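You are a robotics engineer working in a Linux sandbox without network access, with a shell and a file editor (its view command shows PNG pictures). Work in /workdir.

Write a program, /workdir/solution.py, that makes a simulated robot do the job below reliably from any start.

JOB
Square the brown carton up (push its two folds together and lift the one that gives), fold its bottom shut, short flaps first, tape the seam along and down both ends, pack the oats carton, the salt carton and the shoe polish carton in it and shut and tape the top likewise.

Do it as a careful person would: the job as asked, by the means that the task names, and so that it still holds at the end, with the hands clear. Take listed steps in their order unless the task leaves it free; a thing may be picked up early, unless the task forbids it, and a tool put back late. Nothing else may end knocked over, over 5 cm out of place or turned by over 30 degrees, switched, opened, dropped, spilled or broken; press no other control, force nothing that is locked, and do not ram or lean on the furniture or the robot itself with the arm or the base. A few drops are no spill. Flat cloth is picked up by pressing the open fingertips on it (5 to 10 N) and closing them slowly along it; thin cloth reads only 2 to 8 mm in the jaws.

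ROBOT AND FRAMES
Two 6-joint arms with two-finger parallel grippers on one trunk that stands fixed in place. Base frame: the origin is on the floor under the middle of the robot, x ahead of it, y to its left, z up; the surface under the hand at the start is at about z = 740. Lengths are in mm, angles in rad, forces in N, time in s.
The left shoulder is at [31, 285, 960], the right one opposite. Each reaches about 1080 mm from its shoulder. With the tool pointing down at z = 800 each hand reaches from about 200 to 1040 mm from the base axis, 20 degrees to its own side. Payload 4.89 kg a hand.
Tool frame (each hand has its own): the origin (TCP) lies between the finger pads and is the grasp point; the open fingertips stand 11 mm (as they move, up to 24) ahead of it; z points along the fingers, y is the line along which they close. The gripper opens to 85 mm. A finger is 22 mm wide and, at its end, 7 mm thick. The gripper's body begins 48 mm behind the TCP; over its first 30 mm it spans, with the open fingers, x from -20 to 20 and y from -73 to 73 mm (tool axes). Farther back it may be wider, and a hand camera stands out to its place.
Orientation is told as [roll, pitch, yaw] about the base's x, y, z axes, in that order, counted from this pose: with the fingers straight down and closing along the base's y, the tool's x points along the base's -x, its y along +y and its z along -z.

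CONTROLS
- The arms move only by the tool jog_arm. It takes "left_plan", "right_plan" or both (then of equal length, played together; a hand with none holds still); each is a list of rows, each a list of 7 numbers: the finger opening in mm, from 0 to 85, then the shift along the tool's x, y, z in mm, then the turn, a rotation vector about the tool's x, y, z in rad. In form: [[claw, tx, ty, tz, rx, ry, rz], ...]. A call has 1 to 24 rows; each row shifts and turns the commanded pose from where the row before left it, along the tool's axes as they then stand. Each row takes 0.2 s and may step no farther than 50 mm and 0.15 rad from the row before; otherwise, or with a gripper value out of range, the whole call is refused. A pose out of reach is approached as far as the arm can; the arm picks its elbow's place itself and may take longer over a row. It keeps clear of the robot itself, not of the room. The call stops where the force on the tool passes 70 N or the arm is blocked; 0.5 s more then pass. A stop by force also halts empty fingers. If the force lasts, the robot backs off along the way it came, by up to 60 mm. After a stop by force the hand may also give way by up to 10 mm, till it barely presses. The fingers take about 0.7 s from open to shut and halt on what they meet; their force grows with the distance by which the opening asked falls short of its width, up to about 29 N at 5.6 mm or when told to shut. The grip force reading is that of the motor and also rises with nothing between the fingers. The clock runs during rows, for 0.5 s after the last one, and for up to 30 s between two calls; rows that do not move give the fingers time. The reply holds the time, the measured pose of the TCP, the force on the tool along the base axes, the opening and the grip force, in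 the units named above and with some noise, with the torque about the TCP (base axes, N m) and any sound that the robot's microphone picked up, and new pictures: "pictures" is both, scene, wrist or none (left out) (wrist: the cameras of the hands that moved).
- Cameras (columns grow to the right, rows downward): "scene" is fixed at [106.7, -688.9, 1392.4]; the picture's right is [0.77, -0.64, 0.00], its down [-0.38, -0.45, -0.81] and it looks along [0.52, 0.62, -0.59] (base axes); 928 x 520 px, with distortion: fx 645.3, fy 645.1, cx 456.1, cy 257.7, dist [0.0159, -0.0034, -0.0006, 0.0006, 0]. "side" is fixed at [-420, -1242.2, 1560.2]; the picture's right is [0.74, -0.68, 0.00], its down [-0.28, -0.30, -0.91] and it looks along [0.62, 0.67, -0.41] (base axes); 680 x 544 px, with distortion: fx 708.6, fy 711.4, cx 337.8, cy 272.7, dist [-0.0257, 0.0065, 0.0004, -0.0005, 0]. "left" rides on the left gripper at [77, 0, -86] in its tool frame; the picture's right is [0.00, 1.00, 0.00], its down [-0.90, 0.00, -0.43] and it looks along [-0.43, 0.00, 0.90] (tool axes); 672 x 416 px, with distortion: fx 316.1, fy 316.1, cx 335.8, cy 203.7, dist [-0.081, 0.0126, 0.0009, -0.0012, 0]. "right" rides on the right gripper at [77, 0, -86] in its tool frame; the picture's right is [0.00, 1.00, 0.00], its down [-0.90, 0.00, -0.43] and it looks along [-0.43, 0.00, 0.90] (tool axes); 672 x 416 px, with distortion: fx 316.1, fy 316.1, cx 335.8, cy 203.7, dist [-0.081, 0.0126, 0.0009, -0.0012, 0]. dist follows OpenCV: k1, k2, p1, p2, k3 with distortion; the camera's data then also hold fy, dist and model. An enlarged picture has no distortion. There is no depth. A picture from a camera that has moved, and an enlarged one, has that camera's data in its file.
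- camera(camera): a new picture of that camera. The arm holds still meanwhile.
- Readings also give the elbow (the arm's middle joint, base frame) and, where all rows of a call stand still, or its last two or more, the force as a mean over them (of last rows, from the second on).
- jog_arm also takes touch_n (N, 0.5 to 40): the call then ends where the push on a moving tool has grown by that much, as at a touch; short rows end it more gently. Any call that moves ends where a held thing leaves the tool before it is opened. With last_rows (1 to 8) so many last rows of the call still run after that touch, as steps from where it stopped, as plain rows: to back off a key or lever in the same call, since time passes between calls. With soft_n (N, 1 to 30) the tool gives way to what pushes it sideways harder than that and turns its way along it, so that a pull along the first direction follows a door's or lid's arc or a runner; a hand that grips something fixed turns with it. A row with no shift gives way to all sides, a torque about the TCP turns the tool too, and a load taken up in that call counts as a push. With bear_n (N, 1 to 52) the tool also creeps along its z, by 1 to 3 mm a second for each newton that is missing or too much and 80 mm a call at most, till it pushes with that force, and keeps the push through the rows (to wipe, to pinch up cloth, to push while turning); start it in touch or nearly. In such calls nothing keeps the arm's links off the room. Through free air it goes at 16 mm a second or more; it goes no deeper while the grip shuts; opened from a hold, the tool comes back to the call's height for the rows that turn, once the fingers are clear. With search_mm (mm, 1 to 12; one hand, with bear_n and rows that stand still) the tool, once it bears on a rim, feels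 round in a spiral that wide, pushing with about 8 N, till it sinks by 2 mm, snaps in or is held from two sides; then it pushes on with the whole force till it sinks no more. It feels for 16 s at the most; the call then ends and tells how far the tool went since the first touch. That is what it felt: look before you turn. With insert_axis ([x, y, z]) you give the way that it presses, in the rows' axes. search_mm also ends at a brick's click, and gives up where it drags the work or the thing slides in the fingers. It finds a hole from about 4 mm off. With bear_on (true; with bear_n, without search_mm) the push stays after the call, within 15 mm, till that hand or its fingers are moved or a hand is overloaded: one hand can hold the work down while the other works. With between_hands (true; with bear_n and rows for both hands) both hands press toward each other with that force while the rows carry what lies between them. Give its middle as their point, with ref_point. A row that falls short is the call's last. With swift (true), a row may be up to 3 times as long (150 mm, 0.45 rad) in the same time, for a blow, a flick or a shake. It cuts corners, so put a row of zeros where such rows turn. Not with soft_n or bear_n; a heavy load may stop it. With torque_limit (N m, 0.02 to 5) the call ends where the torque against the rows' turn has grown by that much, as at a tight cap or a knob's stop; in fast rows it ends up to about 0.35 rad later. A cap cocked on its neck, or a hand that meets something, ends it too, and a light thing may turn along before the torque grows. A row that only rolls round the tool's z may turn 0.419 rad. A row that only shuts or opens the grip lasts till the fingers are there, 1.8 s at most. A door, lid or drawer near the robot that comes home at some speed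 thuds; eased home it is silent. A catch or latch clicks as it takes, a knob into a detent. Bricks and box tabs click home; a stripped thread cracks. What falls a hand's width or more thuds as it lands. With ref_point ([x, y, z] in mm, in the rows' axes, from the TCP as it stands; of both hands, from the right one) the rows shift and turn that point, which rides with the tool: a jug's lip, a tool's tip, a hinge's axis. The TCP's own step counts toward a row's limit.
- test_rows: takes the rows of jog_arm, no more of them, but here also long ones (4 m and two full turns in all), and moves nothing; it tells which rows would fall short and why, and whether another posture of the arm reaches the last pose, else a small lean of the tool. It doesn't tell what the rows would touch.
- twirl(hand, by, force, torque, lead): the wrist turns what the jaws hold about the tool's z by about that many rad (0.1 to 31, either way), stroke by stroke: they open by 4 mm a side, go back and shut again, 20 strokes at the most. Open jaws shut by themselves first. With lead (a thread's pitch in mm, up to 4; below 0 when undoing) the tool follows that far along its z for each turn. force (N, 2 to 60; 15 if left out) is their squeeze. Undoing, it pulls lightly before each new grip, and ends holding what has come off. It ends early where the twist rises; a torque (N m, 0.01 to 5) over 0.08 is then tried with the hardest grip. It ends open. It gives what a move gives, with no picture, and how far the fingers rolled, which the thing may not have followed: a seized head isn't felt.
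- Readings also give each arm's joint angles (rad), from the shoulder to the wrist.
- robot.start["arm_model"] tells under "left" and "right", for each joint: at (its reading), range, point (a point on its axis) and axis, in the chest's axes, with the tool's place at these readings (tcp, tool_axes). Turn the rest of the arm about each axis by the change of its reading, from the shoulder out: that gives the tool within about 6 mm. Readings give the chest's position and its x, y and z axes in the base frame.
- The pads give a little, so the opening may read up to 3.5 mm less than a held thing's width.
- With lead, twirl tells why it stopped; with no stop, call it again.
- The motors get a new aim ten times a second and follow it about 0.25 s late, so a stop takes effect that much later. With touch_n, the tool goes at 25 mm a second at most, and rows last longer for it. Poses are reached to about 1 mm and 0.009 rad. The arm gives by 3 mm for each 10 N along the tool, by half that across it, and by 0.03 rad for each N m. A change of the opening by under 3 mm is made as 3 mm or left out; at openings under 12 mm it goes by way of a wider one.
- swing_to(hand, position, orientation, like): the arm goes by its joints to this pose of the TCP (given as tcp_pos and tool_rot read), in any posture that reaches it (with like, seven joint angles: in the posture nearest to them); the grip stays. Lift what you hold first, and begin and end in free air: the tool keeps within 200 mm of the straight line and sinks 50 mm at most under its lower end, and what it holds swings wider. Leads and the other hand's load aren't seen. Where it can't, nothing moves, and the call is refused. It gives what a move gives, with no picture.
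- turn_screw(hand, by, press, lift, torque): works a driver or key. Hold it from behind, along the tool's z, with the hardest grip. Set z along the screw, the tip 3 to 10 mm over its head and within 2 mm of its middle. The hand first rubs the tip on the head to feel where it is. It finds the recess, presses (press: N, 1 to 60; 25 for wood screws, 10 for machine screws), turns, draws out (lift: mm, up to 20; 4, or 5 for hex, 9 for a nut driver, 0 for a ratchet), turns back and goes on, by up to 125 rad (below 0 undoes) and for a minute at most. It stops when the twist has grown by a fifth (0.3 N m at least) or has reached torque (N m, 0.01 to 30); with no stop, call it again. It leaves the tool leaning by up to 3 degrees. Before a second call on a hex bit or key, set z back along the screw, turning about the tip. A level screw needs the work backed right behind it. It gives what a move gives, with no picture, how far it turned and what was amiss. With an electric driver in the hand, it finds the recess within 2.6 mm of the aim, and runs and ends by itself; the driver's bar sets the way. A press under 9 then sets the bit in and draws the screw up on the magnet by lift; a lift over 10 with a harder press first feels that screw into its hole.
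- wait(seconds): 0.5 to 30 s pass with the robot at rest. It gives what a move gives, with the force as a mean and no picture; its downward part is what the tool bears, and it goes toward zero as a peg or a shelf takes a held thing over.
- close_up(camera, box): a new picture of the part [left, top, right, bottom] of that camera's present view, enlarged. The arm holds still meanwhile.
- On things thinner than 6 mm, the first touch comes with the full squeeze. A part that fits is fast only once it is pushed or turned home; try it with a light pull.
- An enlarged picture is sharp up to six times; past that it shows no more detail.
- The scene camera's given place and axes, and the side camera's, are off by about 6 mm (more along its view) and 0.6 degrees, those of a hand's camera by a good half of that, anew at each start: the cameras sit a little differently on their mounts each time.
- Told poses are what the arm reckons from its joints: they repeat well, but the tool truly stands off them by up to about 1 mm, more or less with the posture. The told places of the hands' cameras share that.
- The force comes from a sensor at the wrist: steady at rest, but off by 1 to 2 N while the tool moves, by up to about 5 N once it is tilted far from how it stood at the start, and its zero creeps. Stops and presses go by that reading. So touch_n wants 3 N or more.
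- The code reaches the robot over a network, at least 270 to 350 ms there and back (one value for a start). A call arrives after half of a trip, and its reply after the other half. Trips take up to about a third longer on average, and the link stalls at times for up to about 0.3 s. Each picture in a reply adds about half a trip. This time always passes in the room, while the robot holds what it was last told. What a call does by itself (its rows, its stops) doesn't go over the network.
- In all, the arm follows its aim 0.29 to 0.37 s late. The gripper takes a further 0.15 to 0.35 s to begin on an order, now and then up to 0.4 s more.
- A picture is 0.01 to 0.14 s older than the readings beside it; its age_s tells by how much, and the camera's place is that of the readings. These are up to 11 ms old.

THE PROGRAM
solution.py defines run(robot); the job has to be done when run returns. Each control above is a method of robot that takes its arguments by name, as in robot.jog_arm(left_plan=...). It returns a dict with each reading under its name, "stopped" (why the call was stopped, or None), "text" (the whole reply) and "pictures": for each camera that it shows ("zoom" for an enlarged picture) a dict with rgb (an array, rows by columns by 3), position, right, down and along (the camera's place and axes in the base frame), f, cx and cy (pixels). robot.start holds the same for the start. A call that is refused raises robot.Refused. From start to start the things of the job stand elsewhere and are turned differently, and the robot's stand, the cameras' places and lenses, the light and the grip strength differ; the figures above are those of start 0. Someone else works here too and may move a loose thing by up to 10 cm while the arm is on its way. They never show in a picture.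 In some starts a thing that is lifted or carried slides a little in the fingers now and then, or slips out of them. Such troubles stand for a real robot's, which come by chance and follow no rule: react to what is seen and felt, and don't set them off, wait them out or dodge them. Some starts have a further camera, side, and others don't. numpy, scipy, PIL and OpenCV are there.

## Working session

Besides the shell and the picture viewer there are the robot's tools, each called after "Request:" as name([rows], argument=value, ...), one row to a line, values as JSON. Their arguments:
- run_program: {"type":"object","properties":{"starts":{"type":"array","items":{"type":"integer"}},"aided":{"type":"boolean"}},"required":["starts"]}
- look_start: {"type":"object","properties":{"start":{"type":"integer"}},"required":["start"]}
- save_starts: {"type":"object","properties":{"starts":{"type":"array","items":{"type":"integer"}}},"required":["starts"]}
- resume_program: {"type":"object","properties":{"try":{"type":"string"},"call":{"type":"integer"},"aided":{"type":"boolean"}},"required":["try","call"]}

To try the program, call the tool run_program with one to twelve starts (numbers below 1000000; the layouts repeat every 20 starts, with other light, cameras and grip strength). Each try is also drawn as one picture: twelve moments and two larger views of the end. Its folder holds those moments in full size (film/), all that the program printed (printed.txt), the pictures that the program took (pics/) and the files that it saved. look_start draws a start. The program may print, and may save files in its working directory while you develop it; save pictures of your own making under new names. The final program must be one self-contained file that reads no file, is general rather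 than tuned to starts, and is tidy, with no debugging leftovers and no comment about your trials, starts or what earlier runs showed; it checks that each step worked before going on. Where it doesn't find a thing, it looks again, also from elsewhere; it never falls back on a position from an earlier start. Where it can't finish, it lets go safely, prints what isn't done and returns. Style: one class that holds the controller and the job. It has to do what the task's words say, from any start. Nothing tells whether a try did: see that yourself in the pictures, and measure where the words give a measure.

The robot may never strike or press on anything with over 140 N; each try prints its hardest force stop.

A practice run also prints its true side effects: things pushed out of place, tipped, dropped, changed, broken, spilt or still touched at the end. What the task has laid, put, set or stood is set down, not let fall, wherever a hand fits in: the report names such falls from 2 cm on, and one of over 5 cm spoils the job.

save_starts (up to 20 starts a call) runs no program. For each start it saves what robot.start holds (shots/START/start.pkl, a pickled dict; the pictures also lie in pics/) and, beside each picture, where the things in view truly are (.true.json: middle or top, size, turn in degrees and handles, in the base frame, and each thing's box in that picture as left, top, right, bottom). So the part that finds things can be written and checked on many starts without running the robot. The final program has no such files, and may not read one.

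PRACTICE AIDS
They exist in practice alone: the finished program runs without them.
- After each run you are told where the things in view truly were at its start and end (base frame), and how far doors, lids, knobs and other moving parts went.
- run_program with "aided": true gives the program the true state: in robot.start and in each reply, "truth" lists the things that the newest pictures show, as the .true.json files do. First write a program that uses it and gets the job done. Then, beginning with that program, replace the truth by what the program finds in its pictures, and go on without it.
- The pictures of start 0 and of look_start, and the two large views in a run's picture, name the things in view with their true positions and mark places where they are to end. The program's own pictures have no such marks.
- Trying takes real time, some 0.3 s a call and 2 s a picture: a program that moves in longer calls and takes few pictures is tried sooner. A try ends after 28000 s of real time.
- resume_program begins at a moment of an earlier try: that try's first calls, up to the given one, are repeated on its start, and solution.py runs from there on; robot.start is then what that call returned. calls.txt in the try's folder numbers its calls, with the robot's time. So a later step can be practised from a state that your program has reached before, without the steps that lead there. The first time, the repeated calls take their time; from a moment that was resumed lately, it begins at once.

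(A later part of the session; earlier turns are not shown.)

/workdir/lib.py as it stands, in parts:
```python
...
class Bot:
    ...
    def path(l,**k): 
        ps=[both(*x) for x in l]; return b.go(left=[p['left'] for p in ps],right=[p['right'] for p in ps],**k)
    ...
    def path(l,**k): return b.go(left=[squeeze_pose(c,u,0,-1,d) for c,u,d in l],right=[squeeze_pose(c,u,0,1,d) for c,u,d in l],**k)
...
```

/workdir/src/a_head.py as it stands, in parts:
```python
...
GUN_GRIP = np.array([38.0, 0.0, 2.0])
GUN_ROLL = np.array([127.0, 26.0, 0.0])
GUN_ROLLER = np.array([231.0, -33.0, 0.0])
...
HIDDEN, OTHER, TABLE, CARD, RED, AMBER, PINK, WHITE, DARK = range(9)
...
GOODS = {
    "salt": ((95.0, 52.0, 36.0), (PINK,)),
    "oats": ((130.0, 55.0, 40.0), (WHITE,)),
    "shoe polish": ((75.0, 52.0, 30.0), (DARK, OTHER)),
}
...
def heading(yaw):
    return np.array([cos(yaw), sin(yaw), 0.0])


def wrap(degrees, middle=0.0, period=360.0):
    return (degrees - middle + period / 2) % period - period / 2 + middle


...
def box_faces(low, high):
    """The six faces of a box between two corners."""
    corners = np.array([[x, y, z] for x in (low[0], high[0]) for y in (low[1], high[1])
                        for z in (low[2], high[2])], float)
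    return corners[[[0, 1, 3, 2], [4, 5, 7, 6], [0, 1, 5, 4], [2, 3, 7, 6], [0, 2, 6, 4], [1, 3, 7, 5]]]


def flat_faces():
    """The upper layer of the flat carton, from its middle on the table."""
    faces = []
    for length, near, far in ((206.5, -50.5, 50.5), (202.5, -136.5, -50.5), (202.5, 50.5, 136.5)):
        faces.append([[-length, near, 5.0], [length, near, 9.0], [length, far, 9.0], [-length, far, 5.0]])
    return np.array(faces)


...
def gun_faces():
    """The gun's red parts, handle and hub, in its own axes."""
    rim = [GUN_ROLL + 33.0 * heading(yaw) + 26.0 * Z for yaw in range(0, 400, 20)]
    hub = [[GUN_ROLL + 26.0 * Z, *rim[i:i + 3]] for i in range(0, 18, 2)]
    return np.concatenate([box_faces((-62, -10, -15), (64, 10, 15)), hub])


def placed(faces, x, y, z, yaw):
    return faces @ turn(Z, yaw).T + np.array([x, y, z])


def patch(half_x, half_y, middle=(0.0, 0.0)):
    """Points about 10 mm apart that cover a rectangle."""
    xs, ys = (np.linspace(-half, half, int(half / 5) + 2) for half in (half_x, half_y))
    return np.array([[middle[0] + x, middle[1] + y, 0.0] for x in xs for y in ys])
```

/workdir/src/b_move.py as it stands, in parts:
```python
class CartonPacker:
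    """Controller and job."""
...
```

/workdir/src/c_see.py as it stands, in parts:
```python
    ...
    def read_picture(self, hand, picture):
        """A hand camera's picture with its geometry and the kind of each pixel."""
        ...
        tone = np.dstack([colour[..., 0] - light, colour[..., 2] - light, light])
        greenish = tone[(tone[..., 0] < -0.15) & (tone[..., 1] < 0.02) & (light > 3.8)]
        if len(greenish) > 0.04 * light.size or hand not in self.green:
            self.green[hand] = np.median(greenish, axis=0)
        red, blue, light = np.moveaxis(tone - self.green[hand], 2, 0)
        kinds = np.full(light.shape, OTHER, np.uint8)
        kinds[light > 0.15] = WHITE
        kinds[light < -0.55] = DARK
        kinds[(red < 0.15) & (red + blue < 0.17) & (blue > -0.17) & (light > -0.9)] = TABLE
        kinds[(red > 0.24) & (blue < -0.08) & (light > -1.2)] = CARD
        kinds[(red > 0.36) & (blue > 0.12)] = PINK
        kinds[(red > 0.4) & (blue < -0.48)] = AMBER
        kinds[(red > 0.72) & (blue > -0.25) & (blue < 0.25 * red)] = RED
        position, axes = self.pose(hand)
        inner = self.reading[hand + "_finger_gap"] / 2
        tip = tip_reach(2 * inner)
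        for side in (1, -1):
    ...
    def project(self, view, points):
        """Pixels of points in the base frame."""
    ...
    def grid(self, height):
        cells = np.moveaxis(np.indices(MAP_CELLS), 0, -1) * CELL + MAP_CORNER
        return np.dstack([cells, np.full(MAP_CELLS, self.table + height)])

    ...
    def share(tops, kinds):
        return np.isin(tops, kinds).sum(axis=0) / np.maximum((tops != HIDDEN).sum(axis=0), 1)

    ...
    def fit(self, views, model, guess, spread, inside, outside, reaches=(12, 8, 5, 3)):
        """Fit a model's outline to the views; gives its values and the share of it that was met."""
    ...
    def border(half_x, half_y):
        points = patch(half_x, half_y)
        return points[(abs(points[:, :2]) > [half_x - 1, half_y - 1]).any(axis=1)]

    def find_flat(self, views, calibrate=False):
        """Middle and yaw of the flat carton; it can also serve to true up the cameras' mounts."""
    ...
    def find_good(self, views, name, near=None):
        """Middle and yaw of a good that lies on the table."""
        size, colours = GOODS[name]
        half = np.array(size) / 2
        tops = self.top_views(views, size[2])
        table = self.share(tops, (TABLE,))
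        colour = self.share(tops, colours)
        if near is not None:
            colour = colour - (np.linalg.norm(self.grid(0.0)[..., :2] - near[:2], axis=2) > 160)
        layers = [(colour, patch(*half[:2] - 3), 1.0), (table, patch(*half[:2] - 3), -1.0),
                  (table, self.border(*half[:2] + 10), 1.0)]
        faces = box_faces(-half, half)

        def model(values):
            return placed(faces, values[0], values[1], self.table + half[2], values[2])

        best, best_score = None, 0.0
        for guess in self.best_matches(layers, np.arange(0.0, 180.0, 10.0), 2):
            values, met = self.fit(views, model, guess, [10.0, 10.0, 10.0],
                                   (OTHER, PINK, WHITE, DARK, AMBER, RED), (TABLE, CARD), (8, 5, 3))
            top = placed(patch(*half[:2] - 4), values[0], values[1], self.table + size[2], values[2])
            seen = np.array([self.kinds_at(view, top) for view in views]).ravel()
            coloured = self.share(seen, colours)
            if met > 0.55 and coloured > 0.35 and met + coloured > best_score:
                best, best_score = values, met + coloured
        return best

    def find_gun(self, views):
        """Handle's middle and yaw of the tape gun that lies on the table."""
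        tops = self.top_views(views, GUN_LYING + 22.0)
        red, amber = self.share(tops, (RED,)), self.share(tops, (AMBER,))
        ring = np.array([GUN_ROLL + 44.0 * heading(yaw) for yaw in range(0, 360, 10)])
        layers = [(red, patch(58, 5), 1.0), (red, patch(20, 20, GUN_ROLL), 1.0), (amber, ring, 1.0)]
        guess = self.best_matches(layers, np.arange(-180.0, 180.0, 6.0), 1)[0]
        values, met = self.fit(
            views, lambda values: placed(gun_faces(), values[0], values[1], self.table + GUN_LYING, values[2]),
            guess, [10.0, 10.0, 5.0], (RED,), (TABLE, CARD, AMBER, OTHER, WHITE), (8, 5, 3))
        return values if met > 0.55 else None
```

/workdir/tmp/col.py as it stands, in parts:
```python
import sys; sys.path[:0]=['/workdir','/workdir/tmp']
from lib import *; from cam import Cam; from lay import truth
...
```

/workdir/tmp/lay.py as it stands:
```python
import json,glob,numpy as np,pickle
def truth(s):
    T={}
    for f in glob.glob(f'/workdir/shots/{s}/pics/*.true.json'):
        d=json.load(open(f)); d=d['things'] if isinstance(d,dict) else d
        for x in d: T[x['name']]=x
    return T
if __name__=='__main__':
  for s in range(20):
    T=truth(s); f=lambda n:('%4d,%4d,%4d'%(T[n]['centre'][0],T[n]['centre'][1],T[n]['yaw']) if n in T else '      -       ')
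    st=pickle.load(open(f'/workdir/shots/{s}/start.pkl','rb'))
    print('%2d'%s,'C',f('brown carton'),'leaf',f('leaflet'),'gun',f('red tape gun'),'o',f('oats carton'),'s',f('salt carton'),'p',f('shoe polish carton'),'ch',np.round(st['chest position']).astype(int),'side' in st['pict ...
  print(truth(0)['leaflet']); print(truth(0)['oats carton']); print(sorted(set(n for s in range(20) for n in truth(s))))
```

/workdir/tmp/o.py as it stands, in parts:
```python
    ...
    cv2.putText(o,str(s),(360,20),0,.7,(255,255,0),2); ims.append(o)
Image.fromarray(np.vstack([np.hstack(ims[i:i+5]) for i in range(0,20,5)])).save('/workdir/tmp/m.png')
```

```bash
cd /workdir; cat > tmp/vt.py <<'E'
import sys,pickle,time,glob; sys.path[:0]=['/workdir','/workdir/tmp']
import numpy as np, cv2
exec(''.join(open(f).read() for f in sorted(glob.glob('/workdir/src/*.py'))))
from lay import truth
np.set_printoptions(precision=1,suppress=True,linewidth=200)
PAL=np.uint8([[60,0,60],[128,128,128],[0,150,0],[150,90,30],[255,0,0],[255,200,0],[255,120,220],[255,255,255],[0,0,0]])
class Fake:
    def __init__(s,st): s.start=st
def load(f):
    D=pickle.load(open(f,'rb')); p=CartonPacker(Fake(D[0][2])); V=[]
    for h,pic,rd,tr in D: p.reading=rd; v=p.read_picture(h,pic); v['rgb']=pic['rgb']; v['truth']=tr; V.append(v)
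    return p,V
def draw(p,v,faces,base='kinds'):
    im=(PAL[v['kinds']] if base=='kinds' else v['rgb']).copy()
    for F in faces:
        for f in F: cv2.polylines(im,[np.int32(p.project(v,f)*8)],True,(0,255,255),1,cv2.LINE_AA,3)
    return im
def save(ims,cols,name='/workdir/tmp/m.png'):
    while len(ims)%cols: ims.append(ims[0]*0)
    cv2.imwrite(name,np.vstack([np.hstack(ims[i:i+cols]) for i in range(0,len(ims),cols)])[...,::-1])
def report(p,V,T):
    o=''
    t=T['brown carton']; f=p.find_flat(V); o+='flat %s '%(f if f is None else f-np.r_[np.array(t['centre'][:2])+85*heading(t['yaw'])[:2],t['yaw']])
    for n in GOODS:
        t=T[n+' carton']; g=p.find_good(V,n); o+='%s %s '%(n[:4],g if g is None else np.r_[g[:2]-t['centre'][:2],wrap(g[2]-t['yaw'],0,180)])
    g=p.find_gun(V); t=T.get('red tape gun'); o+='gun %s'%(g-np.r_[t['handles'][0][:2],t['yaw']] if t and g is not None else g)
    return o
if __name__=='__main__':
  for s in (1,3,4,6):
    p,V=load(f'/workdir/runs/026_start{s}/survey.pkl'); T=truth(s); t0=time.time()
    print(s,report(p,V,T)); f=p.find_flat(V,True); print('  mounts',p.mount['left']*[1,1,1,10,10,10],p.mount['right']*[1,1,1,10,10,10]); print(' ',report(p,V,T),'%.1fs'%(time.time()-t0))
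    if s==4:
        g=p.find_gun(V); F=[placed(flat_faces(),f[0],f[1],740,f[2]),placed(gun_faces(),g[0],g[1],769,g[2])]
        save([draw(p,v,F) for v in V],3)
E
python tmp/vt.py
```

```text
1 flat [-2.3 -0.6  0.2] salt [ -52.5 -927.7   -0.5] oats [-2.1 -1.8  0.6] shoe None gun None
  mounts [-1.8 -3.1 -5.7 -0.4 -3.6  0.1] [ 0.1 -1.6  3.9  1.6 -0.2 -1.8]
  flat [ 0.3  0.1 -0.1] salt [-2.1 -1.4  0.7] oats [ 0.2 -0.3 -0.2] shoe None gun [2.4 1.3 1.3] 8.5s
3 flat None salt None oats [-1.1  6.1  0.3] shoe None gun None
  mounts [ 1.7 -4.5 -5.4  1.8 -4.4  1.5] [ 0.7  2.6 -5.5 -0.3 -4.4  2.3]
  flat [1.  0.6 0.4] salt None oats [0.  0.7 0.9] shoe [ 0.4  0.3 -0.7] gun [5.8 1.9 1.9] 8.4s
4 flat [ 0.4 -2.8  0. ] salt [-0.6 -2.1 -0.7] oats [0.2 0.2 0. ] shoe None gun [ 618.6 -537.1   16.9]
  mounts [-0.1 -2.5  3.9 -0.7 -1.1 -3.3] [ 0.5 -3.1 -1.1  0.5 -0.8 -0.2]
  flat [ 1.3 -0.7 -0.1] salt [ 2.3 -1.7 -2.2] oats [4.3 0.1 0.3] shoe None gun [ 619.1 -535.8   17.5] 8.5s
6 flat [-0.9 -0.5  0.3] salt [-1.5 -0.4 -0.7] oats [-1.5  0.5 -0.4] shoe [-1.4 -0.7 -1.4] gun None
  mounts [ 1.1 -2.7 -0.6 -4.4 -1.   1.8] [ 0.4 -2.  -1.  -1.4 -0.4 -4.5]
  flat [-1.4  0.8  0.1] salt [-2.2  1.2 -0.1] oats [-0.7  0.7 -0.5] shoe None gun None 8.3s
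```

View /workdir/tmp/m.png

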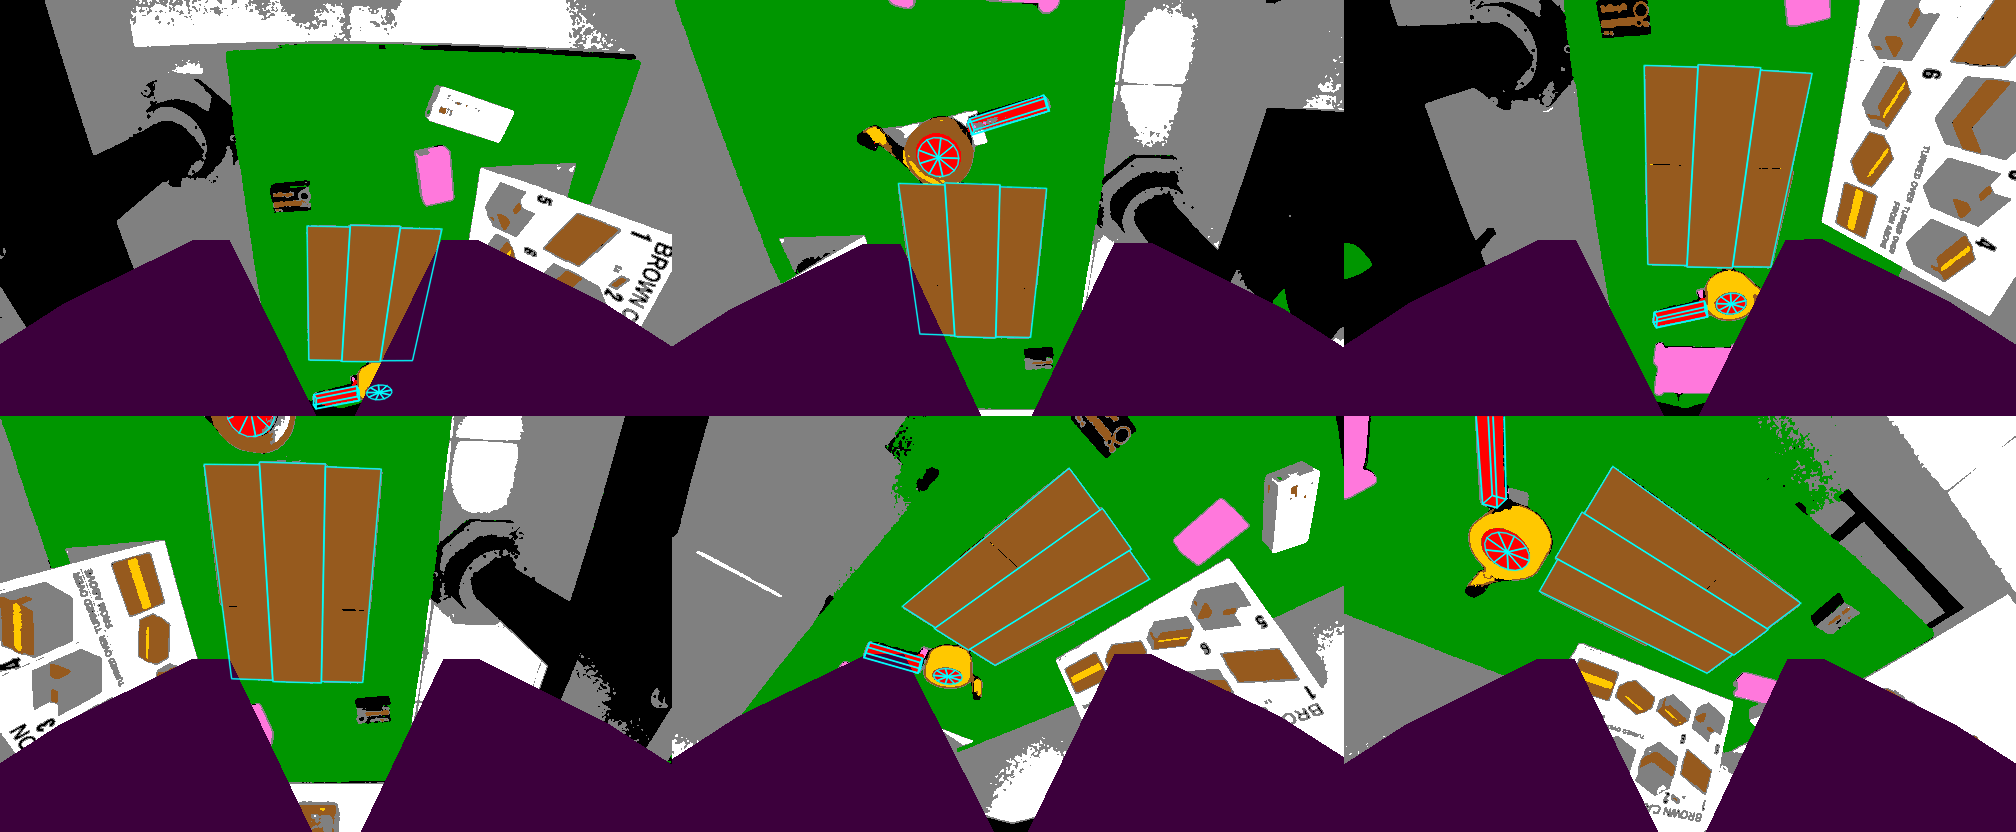

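```bash
cd /workdir; python - <<'E'
import re
s=open('src/c_see.py').read()
s=s.replace("(red < 0.15) & (red + blue < 0.17)","(red < 0.13) & (red + blue < 0.14)")
s=s.replace("(OTHER, PINK, WHITE, DARK, AMBER, RED), (TABLE, CARD), (8, 5, 3))","(OTHER, CARD, PINK, WHITE, DARK, AMBER, RED), (TABLE,), (8, 5, 3))")
open('src/c_see.py','w').write(s)
E
cat > tmp/vt2.py <<'E'
from vt import *
for s in (1,3,4,6):
    p,V=load(f'/workdir/runs/026_start{s}/survey.pkl'); T=truth(s); f=p.find_flat(V,True)
    def model(x):
        p.mount={'left':x[3:9],'right':x[9:15]}; L,Lf,W,z0,z1=x[15:]; F=[]
        for l,a,b in((L,-50.5,50.5),(Lf,-W,-50.5),(Lf,50.5,W)): F.append([[-l,a,z0],[l,a,z1],[l,b,z1],[-l,b,z0]])
        return placed(np.array(F),x[0],x[1],740,x[2])
    x,met=p.fit(V,model,np.r_[f,np.zeros(12),206.5,202.5,136.5,5,9],[15,15,5]+2*[2.5,2.5,2.5,.3,.3,.3]+[5,5,5,3,3],(CARD,),(TABLE,OTHER,WHITE,PINK)); model(x)
    print(s,x[15:],'%.2f'%met,x[3:15]*([1,1,1,10,10,10]*2)); print('  ',report(p,V,T))
    g=p.find_gun(V)
    if g is None: print('no gun'); continue
    def gm(x):
        r,zh,x0,x1,hw,hh,ry=x[3:]; c=np.array([127,ry,0]); rim=[c+r*heading(y)+zh*Z for y in range(0,400,20)]
        return placed(np.concatenate([box_faces((x0,-hw,-hh),(x1,hw,hh)),[[c+zh*Z,*rim[i:i+3]] for i in range(0,18,2)]]),x[0],x[1],769,x[2])
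    x,met=p.fit(V,gm,np.r_[g,33,26,-62,64,10,15,26],[10,10,5]+[4]*7,(RED,),(TABLE,CARD,AMBER,OTHER,WHITE),(8,5,3)); t=T.get('red tape gun'); print('   gun',x[3:],'%.2f'%met,x[:3]-np.r_[t['handles'][0][:2],t['yaw']] if t else '')
E
cd tmp; python vt2.py
```

```text
1 [206.9 203.1 137.2   1.5   9. ] 0.96 [-2.7 -2.1 -4.3  0.3 -3.1  0.6 -0.  -2.4  3.5 -0.6  0.5  0.1]
   flat [ 0.6 -0.7 -0.1] salt [-3.2 -0.7  0.5] oats [0.3 0.1 0.5] shoe None gun [3.4 0.3 1.3]
   gun [ 35.8  24.5 -61.2  67.1  10.5  12.3  27.1] 0.88 [3.5 0.  0.2]
3 [207.3 203.2 137.2   2.3   8.6] 0.98 [ 1.  -3.6 -3.7  2.2 -3.8  0.5 -0.3  2.  -5.2 -1.6 -3.2  3.2]
   flat [0.9 0.2 0.5] salt None oats [0.4 1.4 0.7] shoe [ 0.8  0.7 -1.3] gun [5.3 1.  2. ]
   gun [ 36.   22.9 -63.1  67.2   9.9  11.4  28. ] 0.89 [4.7 0.1 0.2]
4 [207.3 203.1 137.5   1.    7.2] 0.96 [-0.7 -0.7  3.5  0.  -0.8 -2.4 -0.1 -3.4 -1.8 -1.4  0.5  1.1]
   flat [ 1.4 -1.1  0. ] salt [ 1.8 -1.5 -1.8] oats [3.4 1.  0.2] shoe None gun [ 619.6 -536.9   17.9]
   gun [ 36.4  21.6 -62.4  65.9  10.8  11.   24.6] 0.86 
6 [206.8 202.9 137.    3.2  11.1] 1.00 [-0.2 -0.2  0.8 -2.   0.3  3.7 -0.2 -3.2 -0.3 -3.4  0.7 -3.2]
   flat [-1.1 -0.2  0.3] salt [-3.   1.9  0.3] oats [-1.1  0.6 -0.3] shoe [-1.6  0.7 -1.1] gun None
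no gun
```

```bash
cd /workdir; python - <<'E'
s=open('src/a_head.py').read()
s=s.replace("((206.5, -50.5, 50.5), (202.5, -136.5, -50.5), (202.5, 50.5, 136.5))","((207.0, -50.5, 50.5), (203.0, -137.2, -50.5), (203.0, 50.5, 137.2))")
s=s.replace("[[-length, near, 5.0], [length, near, 9.0], [length, far, 9.0], [-length, far, 5.0]]","[[-length, near, 2.0], [length, near, 9.0], [length, far, 9.0], [-length, far, 2.0]]")
s=s.replace("GUN_ROLL + 33.0 * heading(yaw) + 26.0 * Z","GUN_ROLL + 36.0 * heading(yaw) + 23.0 * Z").replace("[GUN_ROLL + 26.0 * Z,","[GUN_ROLL + 23.0 * Z,").replace("box_faces((-62, -10, -15), (64, 10, 15))","box_faces((-62, -10.5, -11.5), (67, 10.5, 11.5))").replace("[127.0, 26.0, 0.0]","[127.0, 27.0, 0.0]")
open('src/a_head.py','w').write(s)
E
cat > tmp/vt3.py <<'E'
from vt import *
ims=[]
for s,n in ((1,'shoe polish'),(3,'salt'),(4,'shoe polish'),(6,'gun')):
    p,V=load(f'/workdir/runs/026_start{s}/survey.pkl'); T=truth(s); f=p.find_flat(V,True); fit=p.fit
    def lf(*a):
        r=fit(*a); print('   ',np.array(a[2]),r[0],'%.2f'%r[1]); return r
    p.fit=lf; print(s,n)
    if n=='gun': p.find_gun(V); c=np.array([620,-620,760])
    else: t=T[n+' carton']; print(t['centre'],t['yaw']); p.find_good(V,n); c=np.array(t['centre'])
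    for v in V:
        q=p.project(v,c); k=150 if n=='gun' else 60
        ims.append(np.vstack([cv2.resize(cv2.getRectSubPix(i,(2*k,2*k),tuple(map(float,q))),(130,130)) for i in(v['rgb'],PAL[v['kinds']])]))
save(ims,12)
E
cd tmp; python vt3.py
```

```text
1 shoe polish
[841.0, -98.0, 755.0] -175.0
    [ 454. -810.   90.] [ 456.5 -799.3   90.4] 0.34
    [ 454. -768.   90.] [ 455.7 -741.7   89. ] 0.31
3 salt
[660.0, 174.0, 758.0] 149.0
    [ 547. -726.    0.] [ 549.6 -768.1    4. ] 0.45
    [ 676. -726.    0.] [ 689.7 -768.3   12.7] 0.31
4 shoe polish
[538.0, 75.0, 755.0] 5.0
    [ 409. -837.   90.] [ 411.9 -851.6   89.5] 0.38
    [ 409. -798.   90.] [ 411.2 -796.    89.4] 0.34
6 gun
    [ 583. -690.    6.] [ 582.7 -703.8    9.7] 0.74
```

View /workdir/tmp/m.png

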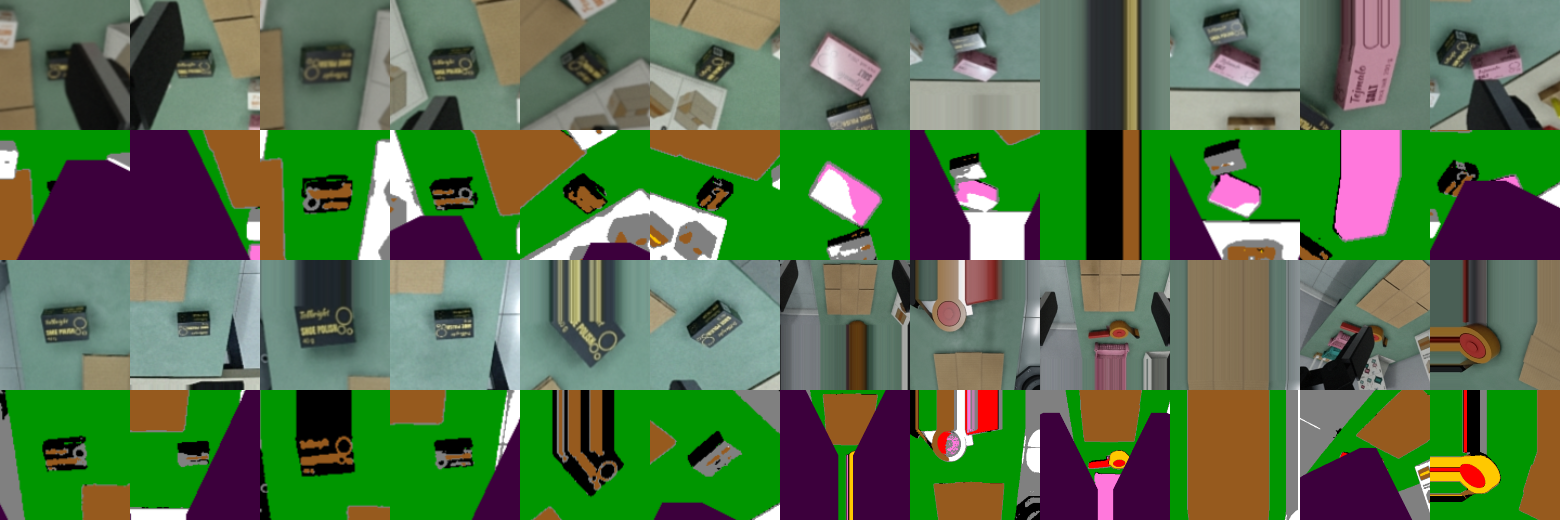

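```bash
cd /workdir; python - <<'E'
s=open('src/c_see.py').read()
s=s.replace("""        kinds[(red < 0.13) & (red + blue < 0.14) & (blue > -0.17) & (light > -0.9)] = TABLE
""","""        green = np.uint8((red < 0.13) & (red + blue < 0.14) & (blue > -0.17) & (light > -0.9))
        kinds[cv2.morphologyEx(green, cv2.MORPH_OPEN, np.ones((5, 5), np.uint8)) > 0] = TABLE
""")
a=s.index("        table = self.share(tops, (TABLE,))\n"); b=s.index("        faces = box_faces(-half, half)")
s=s[:a]+"""        table = np.minimum(2 * self.share(tops, (TABLE,)), 1.0)
        colour = self.share(tops, colours)
        if near is not None:
            colour = colour - 3.0 * (np.linalg.norm(self.grid(0.0)[..., :2] - near[:2], axis=2) > 160)
        layers = [(colour, patch(*half[:2] - 3), 0.4), (table, patch(*half[:2] - 3), -1.0),
                  (table, self.border(*half[:2] + 9), 1.0)]
"""+s[b:]
s=s.replace("np.arange(0.0, 180.0, 10.0), 2)","np.arange(0.0, 180.0, 10.0), 3)").replace("met > 0.55 and coloured > 0.35","met > 0.55 and coloured > 0.25")
s=s.replace("(RED,), (TABLE, CARD, AMBER, OTHER, WHITE), (8, 5, 3))","(RED, PINK), (TABLE, CARD, AMBER), (8, 5, 3))").replace("return values if met > 0.55 else None","return values if met > 0.45 else None")
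open('src/c_see.py','w').write(s)
E
cat > tmp/vt4.py <<'E'
from vt import *
for s in (1,3,4,6):
    p,V=load(f'/workdir/runs/026_start{s}/survey.pkl'); T=truth(s); f=p.find_flat(V,True); fit=p.fit; M=[]
    def lf(*a):
        r=fit(*a); M.append(r[1]); return r
    p.fit=lf; print(s,report(p,V,T),np.round(np.array(M)*100))
E
cd tmp; python vt4.py
```

```text
1 flat [ 1.1 -0.4 -0.1] salt [-3.2 -0.8  0.5] oats [0.4 0.2 0.4] shoe [4.5 0.7 1.4] gun [3.6 0.  0.1] [96. 67. 33. 49. 81. 43. 18. 60. 45. 34. 72.]
3 flat [1.3 0.4 0.5] salt [-1.   0.7  0.6] oats [0.3 1.2 0.7] shoe [ 0.7  0.5 -1.3] gun [4.5 0.7 0.4] [97. 71. 46. 34. 99. 37. 25. 80. 25. 41. 78.]
4 flat [ 1.9 -1.  -0.1] salt [ 1.6 -1.7 -1.7] oats [3.4 0.8 0.2] shoe [ 2.1  0.3 -0.5] gun [ 618.1 -537.5   16. ] [95. 78. 49. 60. 98. 97. 33. 83. 62. 51. 78.]
6 flat [-0.6  0.1  0.1] salt [-2.9  1.4  0.6] oats [-0.6  0.6 -0.2] shoe [-1.   0.8 -1.3] gun [ 581.5 -701.4    8.5] [100.  83.  24.  59.  97.  54.  50.  92.  52.  44.  70.]
```

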